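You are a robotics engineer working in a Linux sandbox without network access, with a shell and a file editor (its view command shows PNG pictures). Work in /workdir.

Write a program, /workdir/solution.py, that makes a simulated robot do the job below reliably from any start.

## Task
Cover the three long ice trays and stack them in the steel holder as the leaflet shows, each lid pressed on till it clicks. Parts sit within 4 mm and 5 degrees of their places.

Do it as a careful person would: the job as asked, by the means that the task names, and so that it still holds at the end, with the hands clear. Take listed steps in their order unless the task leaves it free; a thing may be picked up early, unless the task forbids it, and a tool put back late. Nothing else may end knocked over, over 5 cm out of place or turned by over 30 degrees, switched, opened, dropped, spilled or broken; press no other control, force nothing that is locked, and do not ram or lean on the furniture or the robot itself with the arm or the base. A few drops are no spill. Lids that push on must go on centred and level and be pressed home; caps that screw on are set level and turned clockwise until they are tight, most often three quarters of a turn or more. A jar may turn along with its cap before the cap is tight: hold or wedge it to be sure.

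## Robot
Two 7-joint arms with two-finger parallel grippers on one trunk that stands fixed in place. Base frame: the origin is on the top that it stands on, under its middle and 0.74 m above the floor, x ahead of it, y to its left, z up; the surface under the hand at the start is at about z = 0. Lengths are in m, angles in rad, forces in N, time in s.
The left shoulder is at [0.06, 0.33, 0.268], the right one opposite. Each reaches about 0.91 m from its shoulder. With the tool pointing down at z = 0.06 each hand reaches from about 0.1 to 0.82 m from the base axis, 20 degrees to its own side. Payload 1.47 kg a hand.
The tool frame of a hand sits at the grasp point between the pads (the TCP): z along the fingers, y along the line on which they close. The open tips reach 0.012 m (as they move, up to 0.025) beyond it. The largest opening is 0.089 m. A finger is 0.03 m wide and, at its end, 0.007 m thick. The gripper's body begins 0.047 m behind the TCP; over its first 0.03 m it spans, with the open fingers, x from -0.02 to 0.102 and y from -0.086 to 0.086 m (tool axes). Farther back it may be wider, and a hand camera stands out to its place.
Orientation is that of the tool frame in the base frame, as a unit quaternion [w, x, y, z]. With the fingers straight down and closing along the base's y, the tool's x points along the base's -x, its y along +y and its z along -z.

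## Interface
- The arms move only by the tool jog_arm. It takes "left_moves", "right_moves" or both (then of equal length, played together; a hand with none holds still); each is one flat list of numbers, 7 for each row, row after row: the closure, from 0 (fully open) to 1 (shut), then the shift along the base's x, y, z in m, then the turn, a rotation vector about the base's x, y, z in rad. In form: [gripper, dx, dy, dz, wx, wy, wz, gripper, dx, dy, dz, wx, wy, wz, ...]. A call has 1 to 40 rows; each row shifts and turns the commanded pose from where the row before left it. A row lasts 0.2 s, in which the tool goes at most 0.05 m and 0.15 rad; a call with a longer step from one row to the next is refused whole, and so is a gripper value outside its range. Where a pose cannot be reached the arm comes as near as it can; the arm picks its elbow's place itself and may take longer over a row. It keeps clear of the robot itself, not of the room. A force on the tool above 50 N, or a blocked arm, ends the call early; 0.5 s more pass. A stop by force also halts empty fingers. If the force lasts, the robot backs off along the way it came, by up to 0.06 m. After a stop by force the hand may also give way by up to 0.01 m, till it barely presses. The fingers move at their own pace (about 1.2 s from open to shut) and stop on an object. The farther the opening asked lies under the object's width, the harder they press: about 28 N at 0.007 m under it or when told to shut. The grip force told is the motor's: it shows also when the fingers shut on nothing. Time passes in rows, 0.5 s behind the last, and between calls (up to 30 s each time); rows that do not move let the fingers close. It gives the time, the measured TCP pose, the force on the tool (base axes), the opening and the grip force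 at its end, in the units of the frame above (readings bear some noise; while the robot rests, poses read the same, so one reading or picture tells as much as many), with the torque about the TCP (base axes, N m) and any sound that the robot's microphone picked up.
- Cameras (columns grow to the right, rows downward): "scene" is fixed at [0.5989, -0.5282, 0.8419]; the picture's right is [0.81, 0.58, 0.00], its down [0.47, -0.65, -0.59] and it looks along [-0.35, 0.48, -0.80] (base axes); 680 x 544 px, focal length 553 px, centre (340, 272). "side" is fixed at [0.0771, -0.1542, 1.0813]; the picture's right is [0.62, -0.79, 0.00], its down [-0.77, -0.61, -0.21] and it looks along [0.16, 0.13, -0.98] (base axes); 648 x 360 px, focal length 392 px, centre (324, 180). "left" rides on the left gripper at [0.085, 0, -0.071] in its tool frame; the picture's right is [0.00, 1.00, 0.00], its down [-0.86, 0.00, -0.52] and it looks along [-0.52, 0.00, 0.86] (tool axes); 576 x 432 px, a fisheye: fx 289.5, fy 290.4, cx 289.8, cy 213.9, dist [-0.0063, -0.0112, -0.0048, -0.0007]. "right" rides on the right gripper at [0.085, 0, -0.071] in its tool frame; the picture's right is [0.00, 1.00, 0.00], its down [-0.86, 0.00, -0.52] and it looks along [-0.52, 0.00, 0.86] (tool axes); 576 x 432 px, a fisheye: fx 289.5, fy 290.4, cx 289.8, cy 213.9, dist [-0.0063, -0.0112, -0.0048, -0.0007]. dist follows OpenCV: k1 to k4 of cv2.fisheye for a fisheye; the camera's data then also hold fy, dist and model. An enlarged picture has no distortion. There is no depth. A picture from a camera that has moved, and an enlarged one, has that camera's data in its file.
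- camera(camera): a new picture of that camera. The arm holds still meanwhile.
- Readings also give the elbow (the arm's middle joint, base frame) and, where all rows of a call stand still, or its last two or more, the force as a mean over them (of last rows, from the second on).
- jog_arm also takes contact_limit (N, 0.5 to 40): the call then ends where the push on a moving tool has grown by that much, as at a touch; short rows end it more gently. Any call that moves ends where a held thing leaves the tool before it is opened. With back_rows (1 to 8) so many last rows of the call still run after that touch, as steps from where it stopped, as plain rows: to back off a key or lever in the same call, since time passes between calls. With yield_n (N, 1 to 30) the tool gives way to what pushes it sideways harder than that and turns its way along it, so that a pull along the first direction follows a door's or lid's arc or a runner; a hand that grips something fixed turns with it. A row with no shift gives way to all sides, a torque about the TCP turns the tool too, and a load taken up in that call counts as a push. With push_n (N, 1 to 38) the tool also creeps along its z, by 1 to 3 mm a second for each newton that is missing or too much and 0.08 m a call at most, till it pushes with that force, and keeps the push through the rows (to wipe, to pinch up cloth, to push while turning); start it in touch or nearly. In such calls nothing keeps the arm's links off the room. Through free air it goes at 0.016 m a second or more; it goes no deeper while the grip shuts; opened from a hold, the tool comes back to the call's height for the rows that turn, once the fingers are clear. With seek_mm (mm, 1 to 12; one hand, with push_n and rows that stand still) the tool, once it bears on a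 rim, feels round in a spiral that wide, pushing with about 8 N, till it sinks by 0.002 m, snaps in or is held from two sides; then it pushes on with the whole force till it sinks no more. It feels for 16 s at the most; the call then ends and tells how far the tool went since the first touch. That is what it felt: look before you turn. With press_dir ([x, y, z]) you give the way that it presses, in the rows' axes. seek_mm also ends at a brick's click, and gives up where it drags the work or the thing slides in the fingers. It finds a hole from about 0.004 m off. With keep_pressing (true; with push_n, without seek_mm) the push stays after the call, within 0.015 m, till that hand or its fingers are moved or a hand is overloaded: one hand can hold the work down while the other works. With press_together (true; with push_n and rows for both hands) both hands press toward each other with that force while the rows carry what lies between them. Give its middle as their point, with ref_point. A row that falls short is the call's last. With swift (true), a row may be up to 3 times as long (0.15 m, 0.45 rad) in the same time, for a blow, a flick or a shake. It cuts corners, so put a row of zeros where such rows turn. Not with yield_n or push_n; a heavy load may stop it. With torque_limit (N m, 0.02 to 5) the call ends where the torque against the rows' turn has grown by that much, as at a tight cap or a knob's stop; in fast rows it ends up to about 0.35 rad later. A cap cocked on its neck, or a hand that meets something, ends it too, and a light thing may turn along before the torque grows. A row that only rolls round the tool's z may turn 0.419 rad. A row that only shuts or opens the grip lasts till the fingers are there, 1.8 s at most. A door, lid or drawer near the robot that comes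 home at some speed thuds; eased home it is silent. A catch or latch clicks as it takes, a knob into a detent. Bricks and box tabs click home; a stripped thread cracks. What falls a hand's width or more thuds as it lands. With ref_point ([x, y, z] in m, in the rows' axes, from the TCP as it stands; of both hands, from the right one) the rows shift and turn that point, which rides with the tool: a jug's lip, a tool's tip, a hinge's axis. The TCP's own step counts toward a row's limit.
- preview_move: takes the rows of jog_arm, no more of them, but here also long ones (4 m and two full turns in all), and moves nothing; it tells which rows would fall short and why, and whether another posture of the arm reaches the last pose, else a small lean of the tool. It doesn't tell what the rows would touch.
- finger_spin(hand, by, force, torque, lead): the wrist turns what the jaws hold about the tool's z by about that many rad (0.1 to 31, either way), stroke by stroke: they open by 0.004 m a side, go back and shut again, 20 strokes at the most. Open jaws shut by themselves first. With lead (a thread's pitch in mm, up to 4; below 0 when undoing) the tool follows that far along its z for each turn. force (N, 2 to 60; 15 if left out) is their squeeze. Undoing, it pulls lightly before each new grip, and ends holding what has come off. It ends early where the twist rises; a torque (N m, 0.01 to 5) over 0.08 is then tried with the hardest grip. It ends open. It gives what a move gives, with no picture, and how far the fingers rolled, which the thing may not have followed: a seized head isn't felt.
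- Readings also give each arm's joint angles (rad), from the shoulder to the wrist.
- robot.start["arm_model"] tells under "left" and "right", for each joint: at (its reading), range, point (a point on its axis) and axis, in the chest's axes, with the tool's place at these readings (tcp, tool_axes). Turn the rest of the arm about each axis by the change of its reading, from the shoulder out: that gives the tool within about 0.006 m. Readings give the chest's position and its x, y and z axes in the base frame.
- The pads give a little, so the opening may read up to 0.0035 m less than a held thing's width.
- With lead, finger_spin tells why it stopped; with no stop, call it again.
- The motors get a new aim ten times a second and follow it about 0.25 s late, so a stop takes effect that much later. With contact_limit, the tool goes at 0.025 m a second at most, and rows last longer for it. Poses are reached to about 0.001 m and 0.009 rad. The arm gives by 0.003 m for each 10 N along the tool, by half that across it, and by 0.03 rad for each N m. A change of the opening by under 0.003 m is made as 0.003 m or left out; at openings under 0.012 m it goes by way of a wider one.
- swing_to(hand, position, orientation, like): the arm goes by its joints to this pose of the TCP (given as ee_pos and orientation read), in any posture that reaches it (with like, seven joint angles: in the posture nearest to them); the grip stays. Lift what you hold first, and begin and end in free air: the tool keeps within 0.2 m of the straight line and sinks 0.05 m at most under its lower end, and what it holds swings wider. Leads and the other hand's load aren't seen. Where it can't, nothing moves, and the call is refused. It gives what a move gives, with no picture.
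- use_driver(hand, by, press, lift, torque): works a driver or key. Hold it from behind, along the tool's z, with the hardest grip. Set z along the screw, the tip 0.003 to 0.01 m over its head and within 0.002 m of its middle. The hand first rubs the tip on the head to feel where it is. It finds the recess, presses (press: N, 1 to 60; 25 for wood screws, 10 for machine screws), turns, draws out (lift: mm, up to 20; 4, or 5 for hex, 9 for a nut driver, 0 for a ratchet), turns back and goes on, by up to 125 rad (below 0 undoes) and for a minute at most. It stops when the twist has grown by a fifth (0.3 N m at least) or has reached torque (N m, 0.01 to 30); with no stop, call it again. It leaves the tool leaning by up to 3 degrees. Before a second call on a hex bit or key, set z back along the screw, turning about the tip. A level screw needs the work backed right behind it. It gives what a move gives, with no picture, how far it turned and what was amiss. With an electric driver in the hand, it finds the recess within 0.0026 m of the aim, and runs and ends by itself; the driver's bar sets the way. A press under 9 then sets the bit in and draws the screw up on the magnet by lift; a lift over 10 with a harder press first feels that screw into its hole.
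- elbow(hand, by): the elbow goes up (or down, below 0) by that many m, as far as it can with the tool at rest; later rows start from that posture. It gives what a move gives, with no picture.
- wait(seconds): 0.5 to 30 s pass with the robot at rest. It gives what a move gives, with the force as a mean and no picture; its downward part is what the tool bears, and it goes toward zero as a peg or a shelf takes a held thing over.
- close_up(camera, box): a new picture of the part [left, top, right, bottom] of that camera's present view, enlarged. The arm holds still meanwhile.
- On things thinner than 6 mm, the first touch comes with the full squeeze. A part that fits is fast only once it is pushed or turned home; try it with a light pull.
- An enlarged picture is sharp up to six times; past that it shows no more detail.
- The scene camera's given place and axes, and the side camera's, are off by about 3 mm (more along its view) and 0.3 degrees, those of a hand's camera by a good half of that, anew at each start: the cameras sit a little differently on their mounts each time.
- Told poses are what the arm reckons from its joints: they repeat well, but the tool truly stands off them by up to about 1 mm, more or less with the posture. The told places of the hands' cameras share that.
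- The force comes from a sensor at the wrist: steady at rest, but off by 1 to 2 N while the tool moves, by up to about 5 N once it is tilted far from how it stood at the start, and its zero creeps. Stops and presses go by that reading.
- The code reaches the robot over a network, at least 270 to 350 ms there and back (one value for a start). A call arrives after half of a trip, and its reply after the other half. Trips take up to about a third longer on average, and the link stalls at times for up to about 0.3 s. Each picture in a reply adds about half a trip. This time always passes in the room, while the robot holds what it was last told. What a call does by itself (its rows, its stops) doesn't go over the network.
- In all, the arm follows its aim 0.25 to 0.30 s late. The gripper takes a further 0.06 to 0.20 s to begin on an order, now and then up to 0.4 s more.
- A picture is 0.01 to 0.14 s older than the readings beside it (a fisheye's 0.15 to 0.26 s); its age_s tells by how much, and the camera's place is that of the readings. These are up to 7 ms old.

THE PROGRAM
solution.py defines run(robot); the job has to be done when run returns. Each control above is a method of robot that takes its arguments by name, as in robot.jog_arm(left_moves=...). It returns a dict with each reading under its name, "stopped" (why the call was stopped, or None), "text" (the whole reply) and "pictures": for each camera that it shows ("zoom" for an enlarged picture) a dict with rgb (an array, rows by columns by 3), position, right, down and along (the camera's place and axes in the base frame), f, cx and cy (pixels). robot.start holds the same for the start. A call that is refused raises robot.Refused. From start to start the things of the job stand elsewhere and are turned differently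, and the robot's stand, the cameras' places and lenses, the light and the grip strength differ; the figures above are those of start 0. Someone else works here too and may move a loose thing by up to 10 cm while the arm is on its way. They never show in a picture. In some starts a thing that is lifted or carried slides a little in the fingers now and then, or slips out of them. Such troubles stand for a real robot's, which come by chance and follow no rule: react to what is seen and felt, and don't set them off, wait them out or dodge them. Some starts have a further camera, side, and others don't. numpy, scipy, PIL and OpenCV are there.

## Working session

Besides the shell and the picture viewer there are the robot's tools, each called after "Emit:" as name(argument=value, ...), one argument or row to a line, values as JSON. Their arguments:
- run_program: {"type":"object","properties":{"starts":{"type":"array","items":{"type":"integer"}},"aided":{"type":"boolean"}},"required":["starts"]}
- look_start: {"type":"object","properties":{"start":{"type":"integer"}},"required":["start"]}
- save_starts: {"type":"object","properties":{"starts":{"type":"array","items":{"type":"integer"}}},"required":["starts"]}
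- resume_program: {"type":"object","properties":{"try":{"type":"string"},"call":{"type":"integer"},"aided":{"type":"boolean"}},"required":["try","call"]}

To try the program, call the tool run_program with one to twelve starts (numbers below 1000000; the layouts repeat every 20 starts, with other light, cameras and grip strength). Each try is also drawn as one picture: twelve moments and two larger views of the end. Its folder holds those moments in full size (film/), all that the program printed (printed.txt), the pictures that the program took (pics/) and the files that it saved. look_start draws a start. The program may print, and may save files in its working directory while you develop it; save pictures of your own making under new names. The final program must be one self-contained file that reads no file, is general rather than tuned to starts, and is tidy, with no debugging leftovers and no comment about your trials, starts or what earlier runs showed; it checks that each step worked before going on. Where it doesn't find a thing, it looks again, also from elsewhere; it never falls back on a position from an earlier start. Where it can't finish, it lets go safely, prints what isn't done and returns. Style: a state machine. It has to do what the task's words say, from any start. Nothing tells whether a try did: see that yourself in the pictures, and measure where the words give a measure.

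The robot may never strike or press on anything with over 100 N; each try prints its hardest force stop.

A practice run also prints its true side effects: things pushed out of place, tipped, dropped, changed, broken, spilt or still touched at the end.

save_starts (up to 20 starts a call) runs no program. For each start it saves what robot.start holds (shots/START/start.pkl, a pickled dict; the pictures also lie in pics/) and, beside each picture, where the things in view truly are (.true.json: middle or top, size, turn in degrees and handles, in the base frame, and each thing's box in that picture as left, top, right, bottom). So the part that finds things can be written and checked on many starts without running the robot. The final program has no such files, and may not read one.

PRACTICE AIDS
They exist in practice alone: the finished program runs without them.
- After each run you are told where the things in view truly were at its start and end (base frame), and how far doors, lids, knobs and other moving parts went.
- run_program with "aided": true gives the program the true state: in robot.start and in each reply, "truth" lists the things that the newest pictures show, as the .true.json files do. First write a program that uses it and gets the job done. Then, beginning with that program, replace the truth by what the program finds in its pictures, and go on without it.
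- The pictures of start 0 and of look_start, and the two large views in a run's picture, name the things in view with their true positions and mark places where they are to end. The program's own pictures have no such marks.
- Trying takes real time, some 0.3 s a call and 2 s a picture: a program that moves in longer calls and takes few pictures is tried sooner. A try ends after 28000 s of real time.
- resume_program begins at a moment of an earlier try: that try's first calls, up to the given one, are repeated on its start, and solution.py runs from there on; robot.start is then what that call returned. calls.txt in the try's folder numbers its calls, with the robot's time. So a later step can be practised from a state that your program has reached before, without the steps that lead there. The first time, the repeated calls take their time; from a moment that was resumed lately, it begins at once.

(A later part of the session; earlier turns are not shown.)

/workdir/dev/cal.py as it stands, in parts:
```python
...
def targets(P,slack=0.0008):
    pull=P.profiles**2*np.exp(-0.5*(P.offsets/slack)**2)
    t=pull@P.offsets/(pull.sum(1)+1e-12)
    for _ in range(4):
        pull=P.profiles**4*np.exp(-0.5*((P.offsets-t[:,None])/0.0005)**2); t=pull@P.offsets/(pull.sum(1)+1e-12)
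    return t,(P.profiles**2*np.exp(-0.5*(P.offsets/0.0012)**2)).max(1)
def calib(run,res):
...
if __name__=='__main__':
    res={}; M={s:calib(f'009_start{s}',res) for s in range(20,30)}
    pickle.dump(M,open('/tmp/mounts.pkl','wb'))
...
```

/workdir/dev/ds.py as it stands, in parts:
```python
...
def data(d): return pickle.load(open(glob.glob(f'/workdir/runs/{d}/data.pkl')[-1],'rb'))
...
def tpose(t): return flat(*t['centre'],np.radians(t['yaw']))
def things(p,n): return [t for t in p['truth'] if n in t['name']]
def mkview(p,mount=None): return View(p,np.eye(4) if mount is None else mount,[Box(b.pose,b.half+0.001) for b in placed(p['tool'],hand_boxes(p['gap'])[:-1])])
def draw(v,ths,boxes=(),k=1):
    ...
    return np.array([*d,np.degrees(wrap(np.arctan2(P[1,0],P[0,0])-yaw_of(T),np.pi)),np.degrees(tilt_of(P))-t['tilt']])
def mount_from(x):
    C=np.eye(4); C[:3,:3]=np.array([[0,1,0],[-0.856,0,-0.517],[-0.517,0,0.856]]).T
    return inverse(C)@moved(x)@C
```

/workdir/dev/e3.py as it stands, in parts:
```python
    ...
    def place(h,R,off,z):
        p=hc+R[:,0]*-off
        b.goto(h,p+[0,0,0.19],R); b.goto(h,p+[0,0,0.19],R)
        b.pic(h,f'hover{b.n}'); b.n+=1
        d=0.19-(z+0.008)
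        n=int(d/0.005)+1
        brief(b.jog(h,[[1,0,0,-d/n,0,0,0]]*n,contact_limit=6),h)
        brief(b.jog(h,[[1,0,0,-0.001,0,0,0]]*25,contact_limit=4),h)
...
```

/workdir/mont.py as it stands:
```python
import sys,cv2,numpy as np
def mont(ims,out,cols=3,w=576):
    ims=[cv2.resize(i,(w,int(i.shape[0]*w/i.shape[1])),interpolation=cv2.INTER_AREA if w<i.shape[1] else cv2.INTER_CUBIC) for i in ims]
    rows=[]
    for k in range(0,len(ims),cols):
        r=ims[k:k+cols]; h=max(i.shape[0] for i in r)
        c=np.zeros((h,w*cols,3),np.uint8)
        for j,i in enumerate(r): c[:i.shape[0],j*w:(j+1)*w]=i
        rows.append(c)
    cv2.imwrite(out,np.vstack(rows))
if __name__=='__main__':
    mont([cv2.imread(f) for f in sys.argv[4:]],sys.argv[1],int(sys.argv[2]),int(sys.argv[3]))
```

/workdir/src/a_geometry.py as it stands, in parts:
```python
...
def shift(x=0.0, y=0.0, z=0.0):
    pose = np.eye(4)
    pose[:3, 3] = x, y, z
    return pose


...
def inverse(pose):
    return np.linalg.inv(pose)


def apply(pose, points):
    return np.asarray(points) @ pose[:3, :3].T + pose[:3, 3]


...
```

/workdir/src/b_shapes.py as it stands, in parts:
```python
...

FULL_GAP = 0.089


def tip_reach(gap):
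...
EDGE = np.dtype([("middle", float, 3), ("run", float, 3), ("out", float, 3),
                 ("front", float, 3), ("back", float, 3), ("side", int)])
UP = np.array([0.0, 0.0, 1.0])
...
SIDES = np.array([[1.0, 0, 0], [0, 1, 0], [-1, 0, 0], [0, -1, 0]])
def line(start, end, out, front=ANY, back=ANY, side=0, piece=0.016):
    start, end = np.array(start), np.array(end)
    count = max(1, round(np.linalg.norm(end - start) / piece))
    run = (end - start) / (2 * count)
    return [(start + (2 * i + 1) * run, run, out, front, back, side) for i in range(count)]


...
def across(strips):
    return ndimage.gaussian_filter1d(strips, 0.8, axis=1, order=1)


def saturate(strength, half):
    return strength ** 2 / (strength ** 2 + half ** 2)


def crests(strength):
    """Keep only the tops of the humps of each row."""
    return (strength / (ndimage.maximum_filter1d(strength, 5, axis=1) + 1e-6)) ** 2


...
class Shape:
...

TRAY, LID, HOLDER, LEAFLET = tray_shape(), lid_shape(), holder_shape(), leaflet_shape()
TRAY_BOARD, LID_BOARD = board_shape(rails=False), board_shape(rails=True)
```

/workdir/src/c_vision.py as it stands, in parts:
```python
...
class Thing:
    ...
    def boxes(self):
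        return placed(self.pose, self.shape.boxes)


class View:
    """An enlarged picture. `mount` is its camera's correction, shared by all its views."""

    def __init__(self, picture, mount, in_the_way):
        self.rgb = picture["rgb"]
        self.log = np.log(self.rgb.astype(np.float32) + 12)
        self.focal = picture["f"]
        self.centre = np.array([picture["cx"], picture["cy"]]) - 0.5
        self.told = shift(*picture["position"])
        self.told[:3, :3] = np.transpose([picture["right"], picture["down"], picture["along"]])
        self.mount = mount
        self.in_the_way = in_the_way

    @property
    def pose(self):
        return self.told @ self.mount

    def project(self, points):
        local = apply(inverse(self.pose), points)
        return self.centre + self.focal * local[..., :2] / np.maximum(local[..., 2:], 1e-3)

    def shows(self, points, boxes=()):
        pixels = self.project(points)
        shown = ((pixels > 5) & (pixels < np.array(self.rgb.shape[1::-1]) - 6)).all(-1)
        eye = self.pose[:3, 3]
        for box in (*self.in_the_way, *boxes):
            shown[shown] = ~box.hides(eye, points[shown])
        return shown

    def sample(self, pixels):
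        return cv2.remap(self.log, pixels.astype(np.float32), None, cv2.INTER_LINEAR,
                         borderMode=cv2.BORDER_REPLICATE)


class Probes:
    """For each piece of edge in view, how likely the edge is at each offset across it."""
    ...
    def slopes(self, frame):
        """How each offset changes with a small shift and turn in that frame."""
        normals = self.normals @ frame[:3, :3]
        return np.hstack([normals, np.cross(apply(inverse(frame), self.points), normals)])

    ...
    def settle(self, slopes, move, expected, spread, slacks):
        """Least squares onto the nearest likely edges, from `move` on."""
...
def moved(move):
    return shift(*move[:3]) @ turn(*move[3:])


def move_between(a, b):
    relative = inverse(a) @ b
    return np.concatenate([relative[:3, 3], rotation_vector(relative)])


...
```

Emit:
run_program(
  starts=[30,31,32,33,34,35,36,37],
  aided=true,
)

```text
start 30: the program ran to its end; ended at 89 s after 68 calls; force stops 0; side effects: none; picture: runs/010_start30/film.png
truly, at the start (base frame, m): steel freezer holder middle [0.383, -0.094, 0.065], turned -1.0 degrees; long black ice tray middle [0.331, 0.158, 0.028], turned -81.0 degrees; long red ice tray middle [0.413, 0.171, 0.028], turned -81.0 degrees; long teal ice tray middle [0.249, 0.145, 0.028], turned -81.0 degrees; long milky lid middle [0.253, -0.295, 0.022], turned -112.0 degrees; long milky lid middle [0.33, -0.326, 0.022], turned -112.0 degrees; long milky lid middle [0.433, -0.415, 0.018], turned 97.0 degrees; blue lid board middle [0.33, -0.326, 0.008], turned -112.0 degrees; ice tray leaflet middle [0.607, -0.104, 0.133], turned -90.0 degrees; blue tray board middle [0.331, 0.158, 0.006], turned -81.0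 degrees
truly, at the end (base frame, m): steel freezer holder middle [0.383, -0.094, 0.065], turned -1.0 degrees; long black ice tray middle [0.331, 0.158, 0.028], turned -81.0 degrees; long red ice tray middle [0.413, 0.171, 0.028], turned -81.0 degrees; long teal ice tray middle [0.249, 0.145, 0.028], turned -81.0 degrees; long milky lid middle [0.253, -0.295, 0.022], turned -112.0 degrees; long milky lid middle [0.33, -0.326, 0.022], turned -112.0 degrees; long milky lid middle [0.433, -0.415, 0.018], turned 97.0 degrees; blue lid board middle [0.33, -0.326, 0.008], turned -112.0 degrees; blue tray board middle [0.331, 0.158, 0.006], turned -81.0 degrees

start 31: the program ran to its end; ended at 90 s after 68 calls; force stops 0; side effects: none; picture: runs/010_start31/film.png
truly, at the start (base frame, m): steel freezer holder middle [0.31, -0.024, 0.065], turned 134.0 degrees; long black ice tray middle [0.349, 0.222, 0.028], turned -91.0 degrees; long red ice tray middle [0.432, 0.221, 0.028], turned -91.0 degrees; long teal ice tray middle [0.266, 0.223, 0.028], turned -91.0 degrees; long milky lid middle [0.227, -0.466, 0.02], turned 122.0 degrees; long milky lid middle [0.319, -0.361, 0.022], turned -81.0 degrees; long milky lid middle [0.439, -0.407, 0.019], turned 84.0 degrees; ice tray leaflet middle [0.6, -0.103, 0.133], turned -88.0 degrees; blue lid board middle [0.319, -0.361, 0.008], turned -81.0 degrees; blue tray board middle [0.349, 0.222, 0.006], turned -91.0 degrees
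truly, at the end (base frame, m): steel freezer holder middle [0.31, -0.024, 0.065], turned 134.0 degrees; long black ice tray middle [0.349, 0.222, 0.028], turned -91.0 degrees; long red ice tray middle [0.432, 0.221, 0.028], turned -91.0 degrees; long teal ice tray middle [0.266, 0.223, 0.028], turned -91.0 degrees; long milky lid middle [0.227, -0.466, 0.02], turned 122.0 degrees; long milky lid middle [0.319, -0.361, 0.022], turned -81.0 degrees; long milky lid middle [0.439, -0.407, 0.019], turned 84.0 degrees; blue lid board middle [0.319, -0.361, 0.008], turned -81.0 degrees; blue tray board middle [0.349, 0.222, 0.006], turned -91.0 degrees

start 32: the program ran to its end; ended at 85 s after 68 calls; force stops 0; side effects: none; picture: runs/010_start32/film.png
truly, at the start (base frame, m): steel freezer holder middle [0.293, -0.097, 0.065], turned -36.0 degrees; long black ice tray middle [0.358, 0.192, 0.028], turned -83.0 degrees; long red ice tray middle [0.445, 0.18, 0.028], turned -84.0 degrees; long teal ice tray middle [0.275, 0.183, 0.028], turned -83.0 degrees; long milky lid middle [0.238, -0.354, 0.021], turned -73.0 degrees; long milky lid middle [0.452, -0.42, 0.018], turned -179.0 degrees; long milky lid middle [0.461, -0.252, 0.015], turned -92.0 degrees; blue lid board middle [0.343, -0.374, 0.008], turned -91.0 degrees; blue tray board middle [0.358, 0.192, 0.006], turned -83.0 degrees; ice tray leaflet middle [0.618, -0.071, 0.133], turned -90.0 degrees
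truly, at the end (base frame, m): steel freezer holder middle [0.293, -0.097, 0.065], turned -36.0 degrees; long black ice tray middle [0.358, 0.192, 0.028], turned -83.0 degrees; long red ice tray middle [0.445, 0.18, 0.028], turned -84.0 degrees; long teal ice tray middle [0.275, 0.183, 0.028], turned -83.0 degrees; long milky lid middle [0.238, -0.354, 0.021], turned -73.0 degrees; long milky lid middle [0.452, -0.42, 0.018], turned -179.0 degrees; long milky lid middle [0.461, -0.252, 0.015], turned -92.0 degrees; blue lid board middle [0.343, -0.374, 0.008], turned -91.0 degrees; blue tray board middle [0.358, 0.192, 0.006], turned -83.0 degrees

start 33: the program ran to its end; ended at 79 s after 68 calls; force stops 0; side effects: none; picture: runs/010_start33/film.png
truly, at the start (base frame, m): steel freezer holder middle [0.302, 0.077, 0.065], turned -158.0 degrees; long black ice tray middle [0.274, 0.306, 0.029], turned -112.0 degrees; long red ice tray middle [0.371, 0.303, 0.028], turned -111.0 degrees; long teal ice tray middle [0.215, 0.361, 0.028], turned -111.0 degrees; long milky lid middle [0.196, -0.149, 0.018], turned -152.0 degrees; long milky lid middle [0.321, -0.208, 0.022], turned 77.0 degrees; long milky lid middle [0.379, -0.255, 0.022], turned -106.0 degrees; ice tray leaflet middle [0.568, 0.094, 0.133], turned -91.0 degrees; blue lid board middle [0.299, -0.233, 0.008], turned -106.0 degrees; blue tray board middle [0.293, 0.332, 0.006], turned -111.0 degrees
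truly, at the end (base frame, m): steel freezer holder middle [0.302, 0.077, 0.065], turned -158.0 degrees; long black ice tray middle [0.274, 0.306, 0.029], turned -112.0 degrees; long red ice tray middle [0.371, 0.303, 0.028], turned -111.0 degrees; long teal ice tray middle [0.215, 0.361, 0.028], turned -111.0 degrees; long milky lid middle [0.196, -0.149, 0.018], turned -152.0 degrees; long milky lid middle [0.321, -0.208, 0.022], turned 77.0 degrees; long milky lid middle [0.379, -0.255, 0.022], turned -106.0 degrees; blue tray board middle [0.293, 0.332, 0.006], turned -111.0 degrees; blue lid board middle [0.299, -0.233, 0.008], turned -106.0 degrees

start 34: the program ran to its end; ended at 79 s after 68 calls; force stops 0; side effects: none; picture: runs/010_start34/film.png
truly, at the start (base frame, m): steel freezer holder middle [0.342, -0.102, 0.065], turned -143.0 degrees; long black ice tray middle [0.314, 0.218, 0.028], turned -80.0 degrees; long red ice tray middle [0.396, 0.232, 0.028], turned -80.0 degrees; long teal ice tray middle [0.233, 0.203, 0.028], turned -80.0 degrees; long milky lid middle [0.212, -0.393, 0.017], turned 38.0 degrees; long milky lid middle [0.343, -0.373, 0.022], turned -85.0 degrees; long milky lid middle [0.439, -0.334, 0.021], turned 100.0 degrees; ice tray leaflet middle [0.612, -0.13, 0.133], turned -89.0 degrees; blue lid board middle [0.343, -0.373, 0.008], turned -85.0 degrees; blue tray board middle [0.314, 0.218, 0.006], turned -80.0 degrees
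truly, at the end (base frame, m): steel freezer holder middle [0.342, -0.102, 0.065], turned -143.0 degrees; long black ice tray middle [0.314, 0.218, 0.028], turned -80.0 degrees; long red ice tray middle [0.396, 0.232, 0.028], turned -80.0 degrees; long teal ice tray middle [0.233, 0.203, 0.028], turned -80.0 degrees; long milky lid middle [0.212, -0.393, 0.017], turned 38.0 degrees; long milky lid middle [0.343, -0.373, 0.022], turned -85.0 degrees; long milky lid middle [0.439, -0.334, 0.021], turned 100.0 degrees; blue lid board middle [0.343, -0.373, 0.008], turned -85.0 degrees; blue tray board middle [0.314, 0.218, 0.006], turned -80.0 degrees

start 35: the program ran to its end; ended at 87 s after 68 calls; force stops 0; side effects: none; picture: runs/010_start35/film.png
truly, at the start (base frame, m): steel freezer holder middle [0.283, 0.057, 0.065], turned -150.0 degrees; long black ice tray middle [0.328, 0.298, 0.028], turned -91.0 degrees; long red ice tray middle [0.411, 0.296, 0.028], turned -91.0 degrees; long teal ice tray middle [0.245, 0.299, 0.028], turned -91.0 degrees; long milky lid middle [0.214, -0.277, 0.018], turned 132.0 degrees; long milky lid middle [0.35, -0.225, 0.022], turned -96.0 degrees; long milky lid middle [0.433, -0.234, 0.022], turned -96.0 degrees; ice tray leaflet middle [0.602, 0.083, 0.133], turned -90.0 degrees; blue tray board middle [0.328, 0.298, 0.006], turned -91.0 degrees; blue lid board middle [0.35, -0.225, 0.008], turned -96.0 degrees
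truly, at the end (base frame, m): steel freezer holder middle [0.283, 0.057, 0.065], turned -150.0 degrees; long black ice tray middle [0.328, 0.298, 0.028], turned -91.0 degrees; long red ice tray middle [0.411, 0.296, 0.028], turned -91.0 degrees; long teal ice tray middle [0.245, 0.299, 0.028], turned -91.0 degrees; long milky lid middle [0.214, -0.277, 0.018], turned 132.0 degrees; long milky lid middle [0.35, -0.225, 0.022], turned -96.0 degrees; long milky lid middle [0.433, -0.234, 0.022], turned -96.0 degrees; blue tray board middle [0.328, 0.298, 0.006], turned -91.0 degrees; blue lid board middle [0.35, -0.225, 0.008], turned -96.0 degrees

start 36: the program ran to its end; ended at 83 s after 68 calls; force stops 0; side effects: none; picture: runs/010_start36/film.png
truly, at the start (base frame, m): steel freezer holder middle [0.32, -0.09, 0.065], turned -99.0 degrees; long black ice tray middle [0.273, 0.186, 0.028], turned -91.0 degrees; long red ice tray middle [0.356, 0.184, 0.028], turned -91.0 degrees; long teal ice tray middle [0.19, 0.188, 0.028], turned -91.0 degrees; long milky lid middle [0.184, -0.385, 0.022], turned 85.0 degrees; long milky lid middle [0.285, -0.369, 0.022], turned -107.0 degrees; long milky lid middle [0.361, -0.404, 0.022], turned -103.0 degrees; ice tray leaflet middle [0.549, -0.034, 0.133], turned -91.0 degrees; blue tray board middle [0.273, 0.186, 0.006], turned -91.0 degrees
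truly, at the end (base frame, m): steel freezer holder middle [0.32, -0.09, 0.065], turned -99.0 degrees; long black ice tray middle [0.273, 0.186, 0.028], turned -91.0 degrees; long red ice tray middle [0.356, 0.184, 0.028], turned -91.0 degrees; long teal ice tray middle [0.19, 0.188, 0.028], turned -91.0 degrees; long milky lid middle [0.184, -0.385, 0.022], turned 85.0 degrees; long milky lid middle [0.285, -0.369, 0.022], turned -107.0 degrees; long milky lid middle [0.361, -0.404, 0.022], turned -103.0 degrees; blue lid board middle [0.28, -0.385, 0.008], turned -103.0 degrees; blue tray board middle [0.273, 0.186, 0.006], turned -91.0 degrees

start 37: the program ran to its end; ended at 79 s after 68 calls; force stops 0; side effects: none; picture: runs/010_start37/film.png
truly, at the start (base frame, m): steel freezer holder middle [0.334, -0.003, 0.065], turned -20.0 degrees; long black ice tray middle [0.354, 0.265, 0.028], turned -79.0 degrees; long red ice tray middle [0.435, 0.281, 0.028], turned -79.0 degrees; long teal ice tray middle [0.272, 0.25, 0.028], turned -79.0 degrees; long milky lid middle [0.232, -0.211, 0.022], turned 70.0 degrees; long milky lid middle [0.321, -0.238, 0.022], turned -96.0 degrees; long milky lid middle [0.413, -0.31, 0.02], turned -114.0 degrees; blue tray board middle [0.354, 0.265, 0.006], turned -79.0 degrees; ice tray leaflet middle [0.624, 0.011, 0.133], turned -91.0 degrees; blue lid board middle [0.321, -0.238, 0.008], turned -96.0 degrees
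truly, at the end (base frame, m): steel freezer holder middle [0.334, -0.003, 0.065], turned -20.0 degrees; long black ice tray middle [0.354, 0.265, 0.028], turned -79.0 degrees; long red ice tray middle [0.435, 0.281, 0.028], turned -79.0 degrees; long teal ice tray middle [0.272, 0.25, 0.028], turned -79.0 degrees; long milky lid middle [0.232, -0.211, 0.022], turned 70.0 degrees; long milky lid middle [0.321, -0.238, 0.022], turned -96.0 degrees; long milky lid middle [0.413, -0.31, 0.02], turned -114.0 degrees; blue tray board middle [0.354, 0.265, 0.006], turned -79.0 degrees; blue lid board middle [0.321, -0.238, 0.008], turned -96.0 degrees
```

```bash
cd /workdir && grep -h -E "short|STOP" runs/010_*/printed.txt | head; cat > /tmp/a.py <<'E'
import sys; sys.path.insert(0,'/workdir/dev')
from ds import *
D=data('010_start33'); print([(n,round(p['f'])) for n,p in D.items() if 'right' in n])
mont([D[n]['rgb'][...,::-1] for n in ('fingers_right0','survey_right00','survey_right11','survey_right20','survey_right31','cal_right0')],'/tmp/m.png',3,576)
E
python3 /tmp/a.py
```

```text
[('fingers_right0', 452), ('survey_right00', 646), ('survey_right01', 598), ('survey_right02', 627), ('survey_right03', 586), ('fingers_right1', 452), ('survey_right10', 306), ('survey_right11', 621), ('survey_right12', 533), ('survey_right13', 670), ('survey_right20', 266), ('survey_right21', 582), ('survey_right22', 691), ('survey_right23', 864), ('survey_right30', 576), ('survey_right31', 272), ('survey_right32', 852), ('survey_right33', 708), ('cal_right0', 460), ('cal_right1', 439), ('cal_right2', 540)]
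```

View /tmp/m.png

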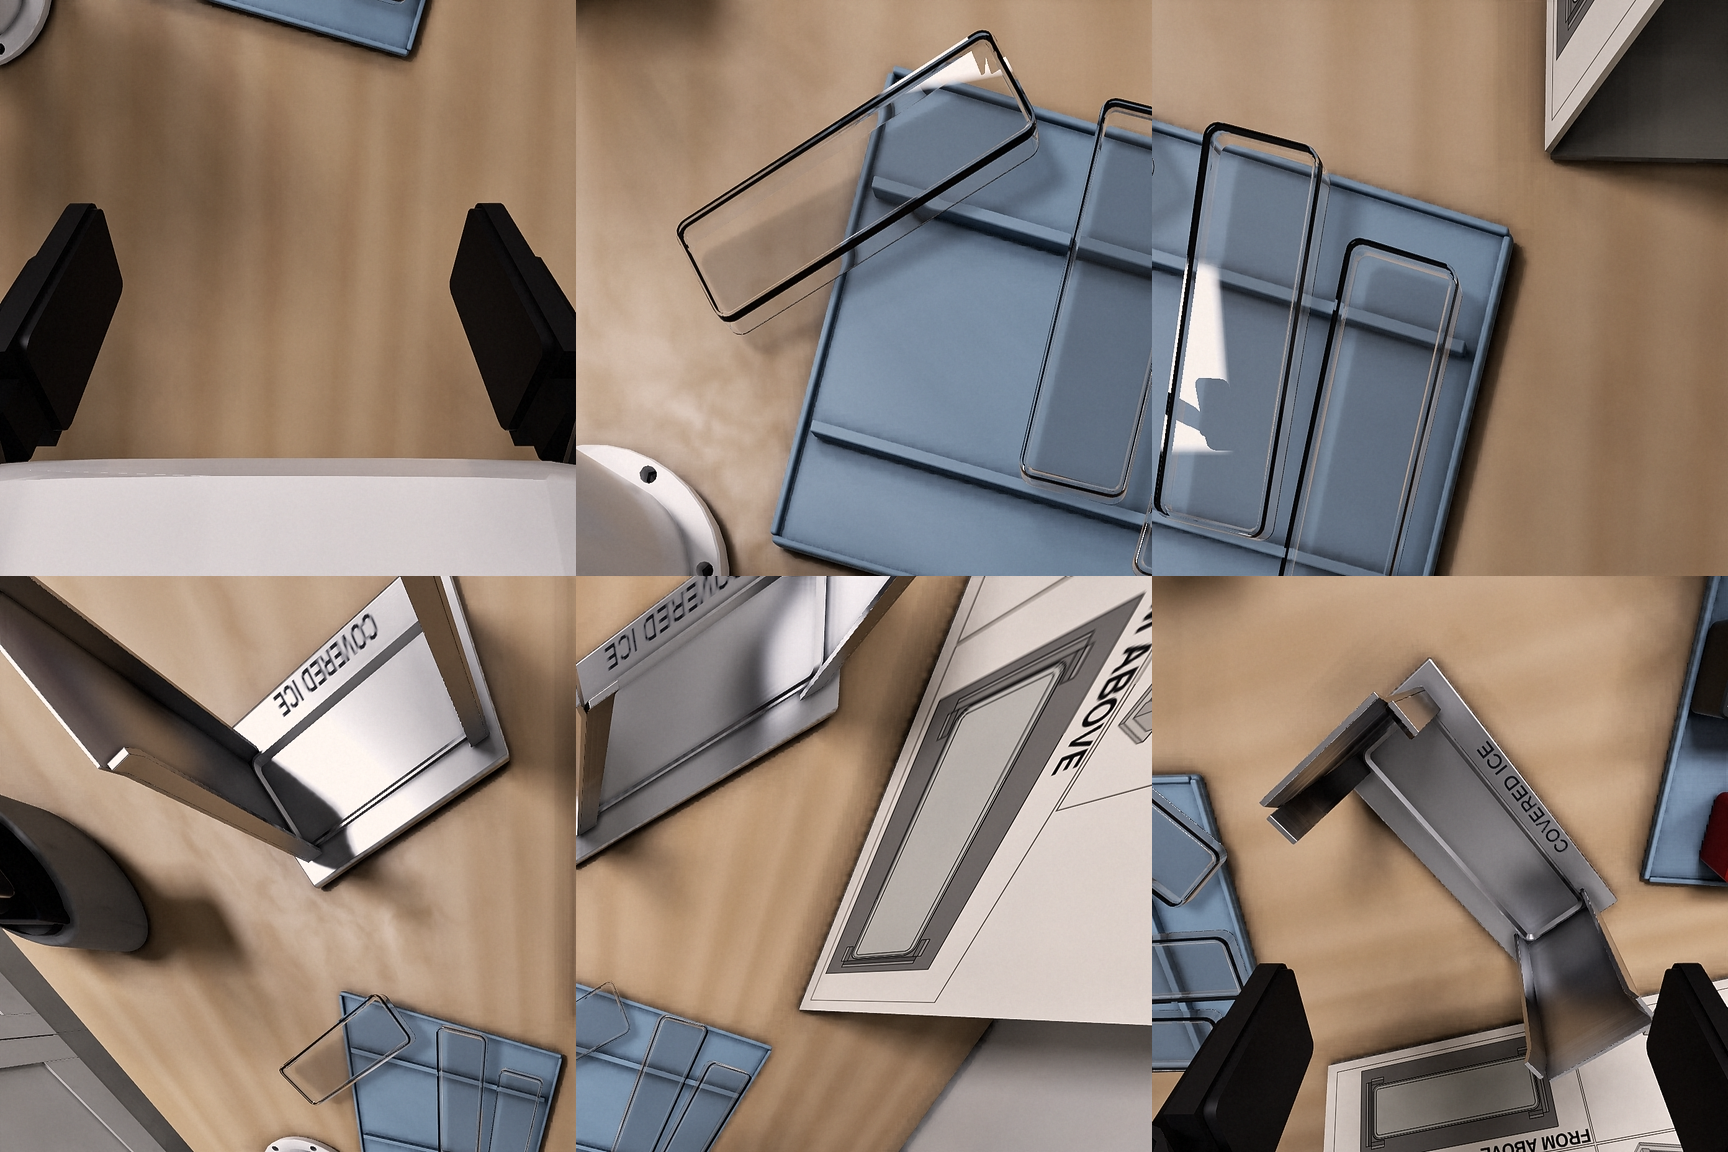

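```bash
cd /workdir && cat > /tmp/c.py <<'E'
import sys; sys.path.insert(0,'/workdir/dev')
from cal import *
res={}; M=pickle.load(open('/tmp/mounts.pkl','rb'))
for s in range(30,38): M[s]=calib(f'010_start{s}',res)
pickle.dump(M,open('/tmp/mounts.pkl','wb'))
for k in sorted(res):
    a=np.array(res[k]); m=lambda a:np.average(a[:,0],weights=a[:,1]+1e-9) if len(a) else np.nan
    print(k,len(a),'far %.2f near %.2f sd %.2f w %.2f'%(m(a[a[:,2]>0]),m(a[a[:,2]==0]),a[:,0].std(),a[:,1].mean()))
E
time python3 /tmp/c.py
```

```text
start30 left [-1.02  0.94  0.85] [-0.22  0.21  0.02] 20 [0.6  1.55]
start30 right [-0.49 -0.07  0.55] [ 0.09 -0.02  0.2 ] 4 [0.85 0.93]
start31 left [-1.18  0.35 -0.18] [ 0.2 -0.  -0. ] 13 [0.76 1.54]
start31 right [ 1.73 -2.53 -2.95] [-0.28 -0.02  0.05] 5 [1.01 1.43]
start32 left [-1.22 -1.12 -1.96] [ 0.03  0.06 -0.18] 17 [0.66 1.44]
start32 right [ 0.21 -1.94  1.34] [ 0.   -0.09 -0.14] 6 [0.71 1.33]
start33 left [-2.68 -0.93  0.62] [-0.1  -0.04 -0.04] 18 [0.68 1.26]
start33 right [ 2.01 -0.53 -3.45] [-0.11  0.24  0.  ] 4 [0.96 1.08]
start34 left [-0.87  1.59 -0.56] [-0.17 -0.08  0.03] 13 [0.53 1.21]
start34 right [-2.22  0.59  2.02] [0.21 0.39 0.05] 6 [0.84 2.06]
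start35 left [-0.77 -0.97  1.04] [-0.16 -0.2  -0.2 ] 20 [0.78 1.77]
start35 right [-0.72 -0.36  2.76] [-0.11  0.43 -0.01] 4 [0.64 0.79]
start36 left [-2.67  0.77  1.14] [-0.09  0.   -0.03] 18 [0.72 1.86]
start36 right [ 0.45  4.61 -1.29] [0.48 0.07 0.16] 6 [1.   1.33]
start37 left [-3.65  1.74  2.52] [-0.03 -0.02 -0.07] 17 [0.53 1.36]
start37 right [ 1.6  -0.07 -2.11] [ 0.18  0.02 -0.03] 4 [0.82 0.97]
H vert 76.0 28.0 397 far -0.28 near -0.34 sd 1.05 w 0.76
H vert 76.0 30.5 523 far -0.31 near -0.22 sd 0.82 w 0.82
H vert 92.5 30.5 352 far 0.20 near 0.20 sd 0.77 w 0.72
H x 102.0 0.0 96 far -0.53 near -0.72 sd 1.02 w 0.88
H x 102.0 8.0 143 far 0.00 near -0.05 sd 1.09 w 0.81
H x 95.7 128.5 284 far -0.37 near 0.02 sd 1.26 w 0.82
H y 33.6 128.5 374 far -0.77 near -0.61 sd 0.97 w 0.83
H y 45.0 0.0 626 far 0.22 near 0.02 sd 1.07 w 0.85
H y 45.0 8.0 885 far -0.30 near -0.31 sd 0.76 w 0.85
T x 1.2 20.0 188 far -0.03 near 0.14 sd 0.56 w 0.82
T x 1.8 17.5 220 far 0.11 near -0.73 sd 0.37 w 0.92
T x 40.2 17.5 267 far 0.01 near -1.00 sd 0.49 w 0.89
T x 40.8 20.0 132 far -0.13 near -0.07 sd 0.54 w 0.83
T x 43.2 20.0 190 far 0.07 near 0.36 sd 0.55 w 0.82
T x 43.8 17.5 201 far 0.19 near -0.67 sd 0.36 w 0.90
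T x 82.2 17.5 217 far -0.21 near -0.91 sd 0.62 w 0.85
T x 82.8 20.0 85 far -0.18 near 0.15 sd 0.42 w 0.86
T x 86.0 17.5 125 far 0.11 near 0.18 sd 1.37 w 0.45
T x 86.0 20.0 136 far -0.25 near nan sd 0.49 w 0.80
T y 19.2 17.5 1342 far -0.14 near 0.29 sd 0.81 w 0.80
T y 20.5 20.0 147 far 0.26 near nan sd 1.22 w 0.80
T y 24.0 17.5 893 far -0.13 near -0.28 sd 1.50 w 0.34
T y 24.0 20.0 985 far -0.31 near -0.65 sd 1.21 w 0.57
real	0m8.539s
user	0m8.384s
sys	0m0.309s
```

```bash
cd /workdir && python3 - <<'E'
import re
s=open('src/c_vision.py').read()
old=s[s.index('class View:'):s.index('    def project')]
new='''class View:
    """An enlarged picture; `correction` takes its camera from the told pose to the true one."""

    def __init__(self, picture, correction, in_the_way):
        self.rgb = picture["rgb"]
        self.log = np.log(self.rgb.astype(np.float32) + 12)
        self.focal = picture["f"]
        self.centre = np.array([picture["cx"], picture["cy"]]) - 0.5
        told = shift(*picture["position"])
        told[:3, :3] = np.transpose([picture["right"], picture["down"], picture["along"]])
        self.pose = correction @ told
        self.in_the_way = in_the_way

'''
open('src/c_vision.py','w').write(s.replace(old,new))
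s=open('dev/ds.py').read()
s=s.replace("View(p,np.eye(4) if mount is None else mount,","View(p,np.eye(4) if mount is None else p['tool']@mount@inverse(p['tool']),")
s=s[:s.index('def mount_from')]+'''def mount_from(x):
    C=shift(.085,0,-.071); return C@moved(x)@inverse(C)
'''
open('dev/ds.py','w').write(s)
E
cat > /tmp/f.py <<'E'
import sys; sys.path.insert(0,'/workdir/dev')
from cal import *
M=pickle.load(open('/tmp/mounts.pkl','rb'))
def fshape(o=np.zeros(8)):
    e=[]
    for s in (1,-1):
        m=np.array([1,s,1])
        e+=line(m*(0.010,0.0444+o[0],0.0122),m*(-0.010,0.0444+o[1],0.0122),m*(0,-1,0),side=0+(s<0)*4,piece=0.004)
        e+=line(m*(-0.015,0.0444+o[2],0.006),m*(-0.015,0.0444+o[3],-0.022),m*(0,-1,0),side=1+(s<0)*4,piece=0.005)
        e+=line(m*(0.015+o[4],0.047,0.0122),m*(0.015+o[4],0.051,0.0122),m*(1,0,0),side=2+(s<0)*4,piece=0.002)
        e+=line(m*(0.015,0.0514+o[6],0.008),m*(0.015,0.0514+o[7],0.0),m*(0,1,0),side=3+(s<0)*4,piece=0.003)
    return Shape(np.array(e,EDGE),[],lambda st,sc:(lambda g:saturate(g,0.35)*crests(g)**2)(np.maximum(across(np.exp(st).mean(2)),0)/20))
F=fshape()
R=[]
for s in range(30,38):
    D=data(f'010_start{s}')
    for h in ('left','right'):
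        p=D[f'fingers_{h}0']; v=mkview(p,mount_from(M[s][h])); v.in_the_way=[]
        P=Probes(F,p['tool'],[v],0.004)
        w=P.profiles**4; t=w@P.offsets/w.sum(1)
        R.append(t*1000)
        if s==30: print(P.sides, p['gap'],apply(inverse(p['tool']),p['position'])*1000)
R=np.array(R); print(np.median(R,0)); print(R.std(0)); print(np.median(R[::2],0)); print(np.median(R[1::2],0))
mont([draw(v,[Thing(F,p['tool'])],k=2)[300:950]],'/tmp/m.png',1,1152)
E
python3 /tmp/f.py
```

```text
[0 0 0 0 0 1 1 1 1 1 1 2 2 3 3 3 4 4 4 4 4 5 5 5 5 5 5 6 6 7 7 7] 0.0889 [ 86.48  -0.26 -72.04]
[0 0 0 0 0 1 1 1 1 1 1 2 2 3 3 3 4 4 4 4 4 5 5 5 5 5 5 6 6 7 7 7] 0.0889 [ 84.33   1.   -70.42]
[-0.99 -1.   -1.09 -1.11 -1.13  0.08  0.09  0.09  0.1   0.11  0.12 -1.64 -1.64  0.33  0.33  0.33 -1.65 -1.63 -1.64 -1.66 -1.68 -0.53 -0.54 -0.56 -0.56 -0.58 -0.59 -1.84 -1.73  0.9   0.82  0.93]
[0.57 0.45 0.51 0.5  0.49 0.53 0.54 0.55 0.57 0.58 0.6  0.52 0.51 0.65 0.5  0.47 0.87 0.87 0.87 0.85 0.84 0.79 0.8  0.82 0.83 0.84 0.85 0.76 0.47 0.77 0.77 0.79]
[-1.1  -1.1  -1.11 -1.13 -1.14  0.08  0.09  0.09  0.1   0.11  0.12 -1.74 -1.75  0.33  0.33  0.33 -1.99 -2.   -2.   -1.99 -1.98 -0.9  -0.91 -0.9  -0.89 -0.88 -0.89 -1.84 -1.73  1.05  1.06  1.09]
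[-0.84 -0.9  -1.05 -1.07 -1.09  0.06  0.07  0.08  0.09  0.09  0.09 -1.44 -1.42  0.25  0.27  0.27 -0.95 -0.94 -0.94 -0.95 -0.97  0.27  0.27  0.29  0.33  0.37  0.39 -1.87 -1.85 -0.16 -0.18 -0.17]
```

View /tmp/m.png

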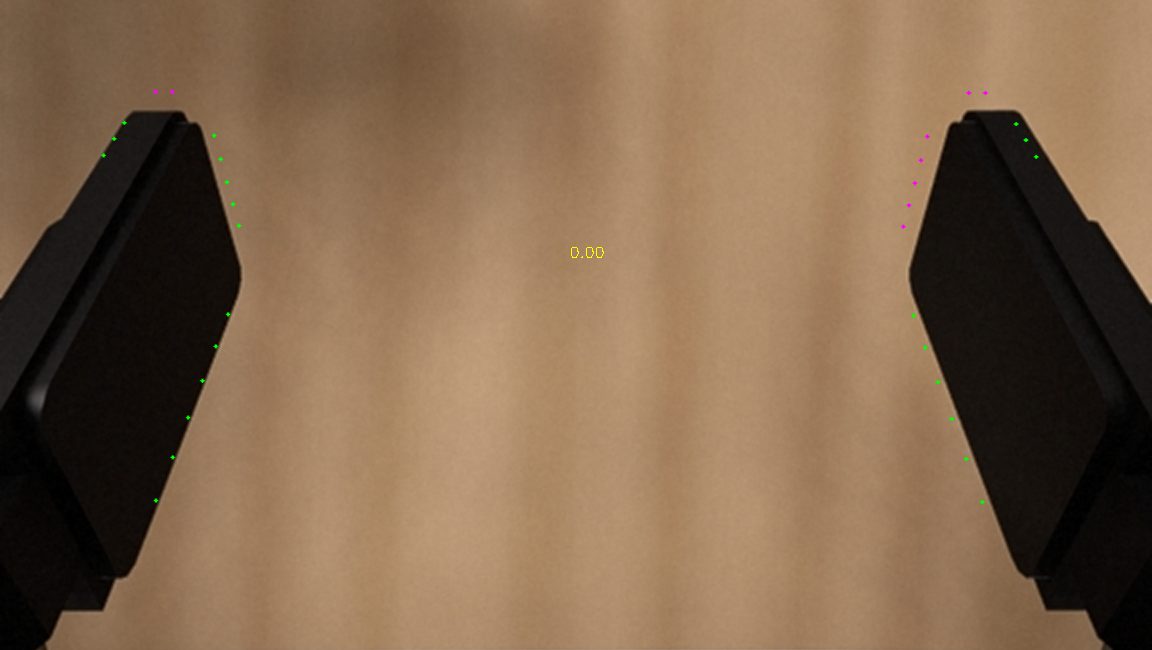

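```bash
cd /workdir && cat > /tmp/f.py <<'E'
import sys; sys.path.insert(0,'/workdir/dev')
from cal import *
M=pickle.load(open('/tmp/mounts.pkl','rb'))
C=shift(.085,0,-.071)
def fshape(o):
    e=[]
    for s in (1,-1):
        m=np.array([1,s,1]); c=C[:3,3]
        e+=line(m*(0.010,0.0444,o[0])-c,m*(-0.010,0.0444,o[0])-c,m*(0,-1,0),side=0+(s<0)*4,piece=0.004)
        e+=line(m*(-o[1],0.0444,0.005)-c,m*(-o[1],0.0444,-0.024)-c,m*(0,-1,0),side=1+(s<0)*4,piece=0.005)
        e+=line(m*(0.015,0.048,o[2])-c,m*(0.015,0.051,o[2])-c,m*(1,0,0),side=2+(s<0)*4,piece=0.001)
        e+=line(m*(0.015,o[3],0.008)-c,m*(0.015,o[3],0.0)-c,m*(0,1,0),side=3+(s<0)*4,piece=0.003)
    return Shape(np.array(e,EDGE),[],dark_step)
o=np.array([0.007,0.0145,0.0095,0.052])
S=[(s,h,i) for s in range(30,38) for h in ('left','right') for i in (0,1)]
P={k:data(f'010_start{k[0]}')[f'fingers_{k[1]}{k[2]}'] for k in S}
def run(o):
    F=fshape(o); X=[];E=[]
    for k,p in P.items():
        v=View(p,np.eye(4),[]); cam=p['tool']@C
        f=fit(F,cam,[v],np.array([.002]*3+[.003]*3),0.008)
        X.append([*move_between(f.pose,cam),f.score]); Q=Probes(F,f.pose,[v],0.003); E.append(targets(Q)[0])
    return np.array(X),np.array(E)
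ref=np.array([M[s][h] for s,h,i in S])
def res(o):
    X,E=run(o); d=(X[:,:6]-ref); d=np.average(d,axis=0,weights=[2 if k[1]=='left' else 1 for k in S])
    return np.r_[E.mean(0),d[:3]+np.cross(d[3:],[-.085,0,.07])]
for it in range(3):
    r=res(o); J=np.array([(res(o+0.0004*np.eye(4)[i])-r)/0.0004 for i in range(4)]).T
    o=o-np.linalg.lstsq(J,r,rcond=None)[0]; print(o*1000,np.abs(r).max()*1000)
X,E=run(o); print(E.mean(0)*1000,E.std(0)*1000)
for k,x,r in zip(S,X,ref):
    if k[2]==0: print(k,x[:3]*1000,np.degrees(x[3:6]),x[6].round(2),'|',r[:3]*1000,np.degrees(r[3:]),'|',(apply(inverse(P[k]['tool']),P[k]['position'])+x[:3])*1000)
print((X[::2]-X[1::2]).std(0)*1000)
E
python3 /tmp/f.py
```

```text
[ 9.41 14.03 10.53 52.27] 1.5008982333819072
[ 9.36 14.34  9.43 52.11] 0.43743805368939537
[ 9.34 14.32  9.46 52.11] 0.2322886215847867
[ 0.02  0.01  0.   -0.   -0.01 -0.01 -0.01 -0.01 -0.01 -0.01 -0.01  0.01  0.01  0.01 -0.   -0.01 -0.01  0.01  0.   -0.   -0.01 -0.01 -0.   -0.   -0.    0.    0.    0.   -0.01  0.05 -0.01  0.01  0.02
  0.02] [0.05 0.04 0.04 0.04 0.04 0.05 0.04 0.04 0.04 0.04 0.04 0.05 0.05 0.05 0.04 0.04 0.04 0.05 0.04 0.04 0.04 0.04 0.06 0.06 0.06 0.06 0.05 0.05 0.07 0.28 0.06 0.04 0.04 0.04]
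(30, 'left', 0) [-0.8   1.75  2.  ] [-0.02  0.02 -0.02] 0.98 | [-1.02  0.94  0.85] [-0.22  0.21  0.02] | [ 85.68   1.49 -70.04]
(30, 'right', 0) [-0.21 -1.08  0.65] [0.   0.   0.02] 0.98 | [-0.49 -0.07  0.55] [ 0.09 -0.02  0.2 ] | [ 84.12  -0.08 -69.77]
(31, 'left', 0) [-1.46  0.28 -0.43] [ 0.02 -0.02 -0.02] 0.99 | [-1.18  0.35 -0.18] [ 0.2 -0.  -0. ] | [ 84.93  -0.46 -71.99]
(31, 'right', 0) [ 1.06 -0.92 -3.32] [-0.   -0.03  0.02] 0.93 | [ 1.73 -2.53 -2.95] [-0.28 -0.02  0.05] | [ 84.78   0.28 -73.63]
(32, 'left', 0) [-1.47 -0.76 -1.74] [ 0.05 -0.03 -0.03] 0.97 | [-1.22 -1.12 -1.96] [ 0.03  0.06 -0.18] | [ 85.03  -0.94 -73.37]
(32, 'right', 0) [-0.36 -1.19  1.34] [0.02 0.01 0.01] 0.97 | [ 0.21 -1.94  1.34] [ 0.   -0.09 -0.14] | [ 83.68  -0.31 -68.97]
(33, 'left', 0) [-3.25 -0.17  1.01] [ 0.01 -0.02 -0.01] 0.98 | [-2.68 -0.93  0.62] [-0.1  -0.04 -0.04] | [ 83.17  -0.88 -70.44]
(33, 'right', 0) [ 3.16 -0.36 -3.61] [-0.02 -0.01  0.03] 0.95 | [ 2.01 -0.53 -3.45] [-0.11  0.24  0.  ] | [ 86.77   0.68 -73.84]
(34, 'left', 0) [-1.56  2.33  0.34] [-0.06 -0.01  0.  ] 0.99 | [-0.87  1.59 -0.56] [-0.17 -0.08  0.03] | [ 85.04   1.42 -71.69]
(34, 'right', 0) [-0.32  0.29  1.41] [ 0.02  0.01 -0.02] 0.96 | [-2.22  0.59  2.02] [0.21 0.39 0.05] | [ 83.69   1.19 -68.77]
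(35, 'left', 0) [-1.4   0.36  1.02] [ 0.   -0.   -0.01] 0.98 | [-0.77 -0.97  1.04] [-0.16 -0.2  -0.2 ] | [ 84.91  -0.34 -70.78]
(35, 'right', 0) [ 1.22 -0.36  1.01] [-0.03  0.02  0.03] 0.95 | [-0.72 -0.36  2.76] [-0.11  0.43 -0.01] | [ 85.31   1.09 -69.36]
(36, 'left', 0) [-2.76  1.38  1.41] [-0.02 -0.   -0.02] 0.96 | [-2.67  0.77  1.14] [-0.09  0.   -0.03] | [ 83.33   0.7  -70.66]
(36, 'right', 0) [ 1.01  1.95 -3.19] [-0.04 -0.03 -0.  ] 0.98 | [ 0.45  4.61 -1.29] [0.48 0.07 0.16] | [ 84.86   3.15 -73.15]
(37, 'left', 0) [-3.08  2.36  2.41] [-0.02  0.   -0.04] 0.98 | [-3.65  1.74  2.52] [-0.03 -0.02 -0.07] | [ 83.26   1.54 -69.36]
(37, 'right', 0) [ 1.6  -0.79 -1.41] [ 0.02 -0.    0.  ] 0.96 | [ 1.6  -0.07 -2.11] [ 0.18  0.02 -0.03] | [ 85.46   0.21 -71.76]
[ 0.31  0.22  0.25  0.23  0.07  0.23 31.36]
```

```bash
cd /workdir && cat >> /tmp/f.py <<'E'
F=fshape(o)
for K in (1,4,10,20):
    X=[]
    for k,p in P.items():
        v=View(p,np.eye(4),[]); cam=p['tool']@C; sp=np.array([.002]*3+[.003]*3)
        f=fit(F,cam,[v],sp,0.008); T=f.pose
        for _ in range(2):
            Q=Probes(F,T,[v],0.002); T=T@moved(Q.settle(Q.slopes(T),np.zeros(6),move_between(T,cam),sp*K,[0.0006]*8))
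        X.append(move_between(T,cam))
    X=np.array(X); d=X-ref
    print(K,np.degrees(d[:,3:]).mean(0),np.degrees(d[:,3:]).std(0),[ (d[:,:3]+np.cross(d[:,3:],q)).std(0)*1000 for q in ([-.05,0,.2],[-.1,0,.3])])
E
python3 /tmp/f.py | tail -4
```

```text
1 [-0.   -0.06  0.01] [0.19 0.16 0.1 ] [array([0.51, 0.4 , 0.84]), array([0.49, 0.41, 0.93])]
4 [-0.01 -0.06  0.02] [0.19 0.17 0.09] [array([0.49, 0.38, 0.87]), array([0.46, 0.37, 0.96])]
10 [-0.   -0.06  0.03] [0.19 0.21 0.1 ] [array([0.51, 0.37, 0.86]), array([0.58, 0.38, 0.97])]
20 [ 0.   -0.05  0.03] [0.19 0.28 0.11] [array([0.6 , 0.37, 0.84]), array([0.87, 0.4 , 0.98])]
```

```bash
cd /workdir && python3 - <<'E'
s=open('src/b_shapes.py').read()
s=s.replace('''TRAY, LID, HOLDER, LEAFLET =''','''def fingers_shape():
    """The outline of the open fingers, in the tool's axes but from the hand camera's place."""
    edges = []
    for flank in (1, -1):
        lines = [((0.01, 0.0444, 0.0093), (-0.01, 0.0444, 0.0093), (0, -1, 0)),
                 ((-0.0143, 0.0444, 0.005), (-0.0143, 0.0444, -0.024), (0, -1, 0)),
                 ((0.015, 0.048, 0.0095), (0.015, 0.051, 0.0095), (1, 0, 0)),
                 ((0.015, 0.0521, 0.008), (0.015, 0.0521, 0.0), (0, 1, 0))]
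        for start, end, out in np.multiply(lines, (1, flank, 1)):
            edges += line(*apply(inverse(CAMERA), [start, end]), out, side=len(edges), piece=0.002)
    return Shape(np.array(edges, EDGE), [], dark_step)


FINGERS = fingers_shape()
TRAY, LID, HOLDER, LEAFLET =''').replace('FULL_GAP = 0.089\n','FULL_GAP = 0.089\nCAMERA = shift(0.085, 0, -0.071)\n')
open('src/b_shapes.py','w').write(s)
E
cat >> dev/ds.py <<'E'
def mounts(D):
    out={}
    for h in ('left','right'):
        p=D[f'fingers_{h}0'] if f'fingers_{h}0' in D else D[f'survey_{h}0']; cam=p['tool']@CAMERA
        f=fit(FINGERS,cam,[View(p,np.eye(4),[])],np.array([.002]*3+[.003]*3),0.008)
        out[h]=CAMERA@inverse(f.pose)@p['tool']
    return out
def views(run,prefix):
    D=data(run); M=mounts(D); P=[p for n,p in D.items() if n.startswith(prefix)]
    T={'truth':list({(t['name'],round(t['centre'][0],2)):t for p in P for t in p['truth']}.values())}
    return [mkview(p,M[p['hand']]) for p in P],T
E
cat > /tmp/p.py <<'E'
import sys; sys.path.insert(0,'/workdir/dev')
from ds import *
offs=np.linspace(-0.012,0.012,121); B={0:{},1:{}}
for run,pre in [(f'010_start{s}','survey_right') for s in range(30,38)]+[(f'009_start{s}',('look_milky0','pre_milky0')) for s in range(20,30)]:
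    V,T=views(run,pre); H=[b for t in things(T,'holder') for b in Thing(HOLDER,tpose(t)@shift(z=-.065)).boxes()]
    for t in things(T,'milky'):
        if t['tilt']>0 or t['centre'][2]!=0.022: continue
        P=tpose(t)@shift(z=-0.0005)
        for v in V:
            eye=apply(inverse(P),v.pose[:3,3])
            for k,n in enumerate(SIDES):
                a=np.cross(UP,n)
                for u in (np.linspace(-.04,.04,5) if k%2 else [-.008,.008]):
                    p=n*(0.0875,0.0255,0)+a*u+(0,0,0.0035); d=eye-p; th=np.arctan2(d@n,d[2])
                    if not v.shows(apply(P,[p]),H)[0]: continue
                    m=n*np.cos(th)-UP*np.sin(th)
                    X=p+offs[:,None,None]*m+np.linspace(-.006,.006,9)[:,None]*a
                    s=v.sample(v.project(apply(P,X))).mean((1,2))
                    B[k%2].setdefault(int(round(np.degrees(th)/4)),[]).append(s-np.median(s))
ims=[]
for k in B:
    im=np.zeros((33,121))
    for b,l in B[k].items():
        if abs(b)<=16: im[b+16]=np.mean(l,0)
    im=cv2.cvtColor(cv2.resize(np.clip(200+im*250,0,255).astype(np.uint8),None,fx=5,fy=15,interpolation=0),8)
    for b in range(-16,17):
        th=np.radians(4*b)
        for (y,z),c in (((.001,.003),(0,0,255)),((.001,-.01),(255,0,0)),((0,0),(0,200,0))): cv2.circle(im,(int(302+(y*np.cos(th)-z*np.sin(th))/0.0002*5),(b+16)*15+7),2,c,-1)
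        if b%4==0: cv2.putText(im,str(4*b),(0,(b+16)*15+12),0,0.4,(0,0,0))
    ims.append(im)
mont(ims,'/tmp/m.png',2,605)
E
python3 /tmp/p.py
```

```text
(no output)
```

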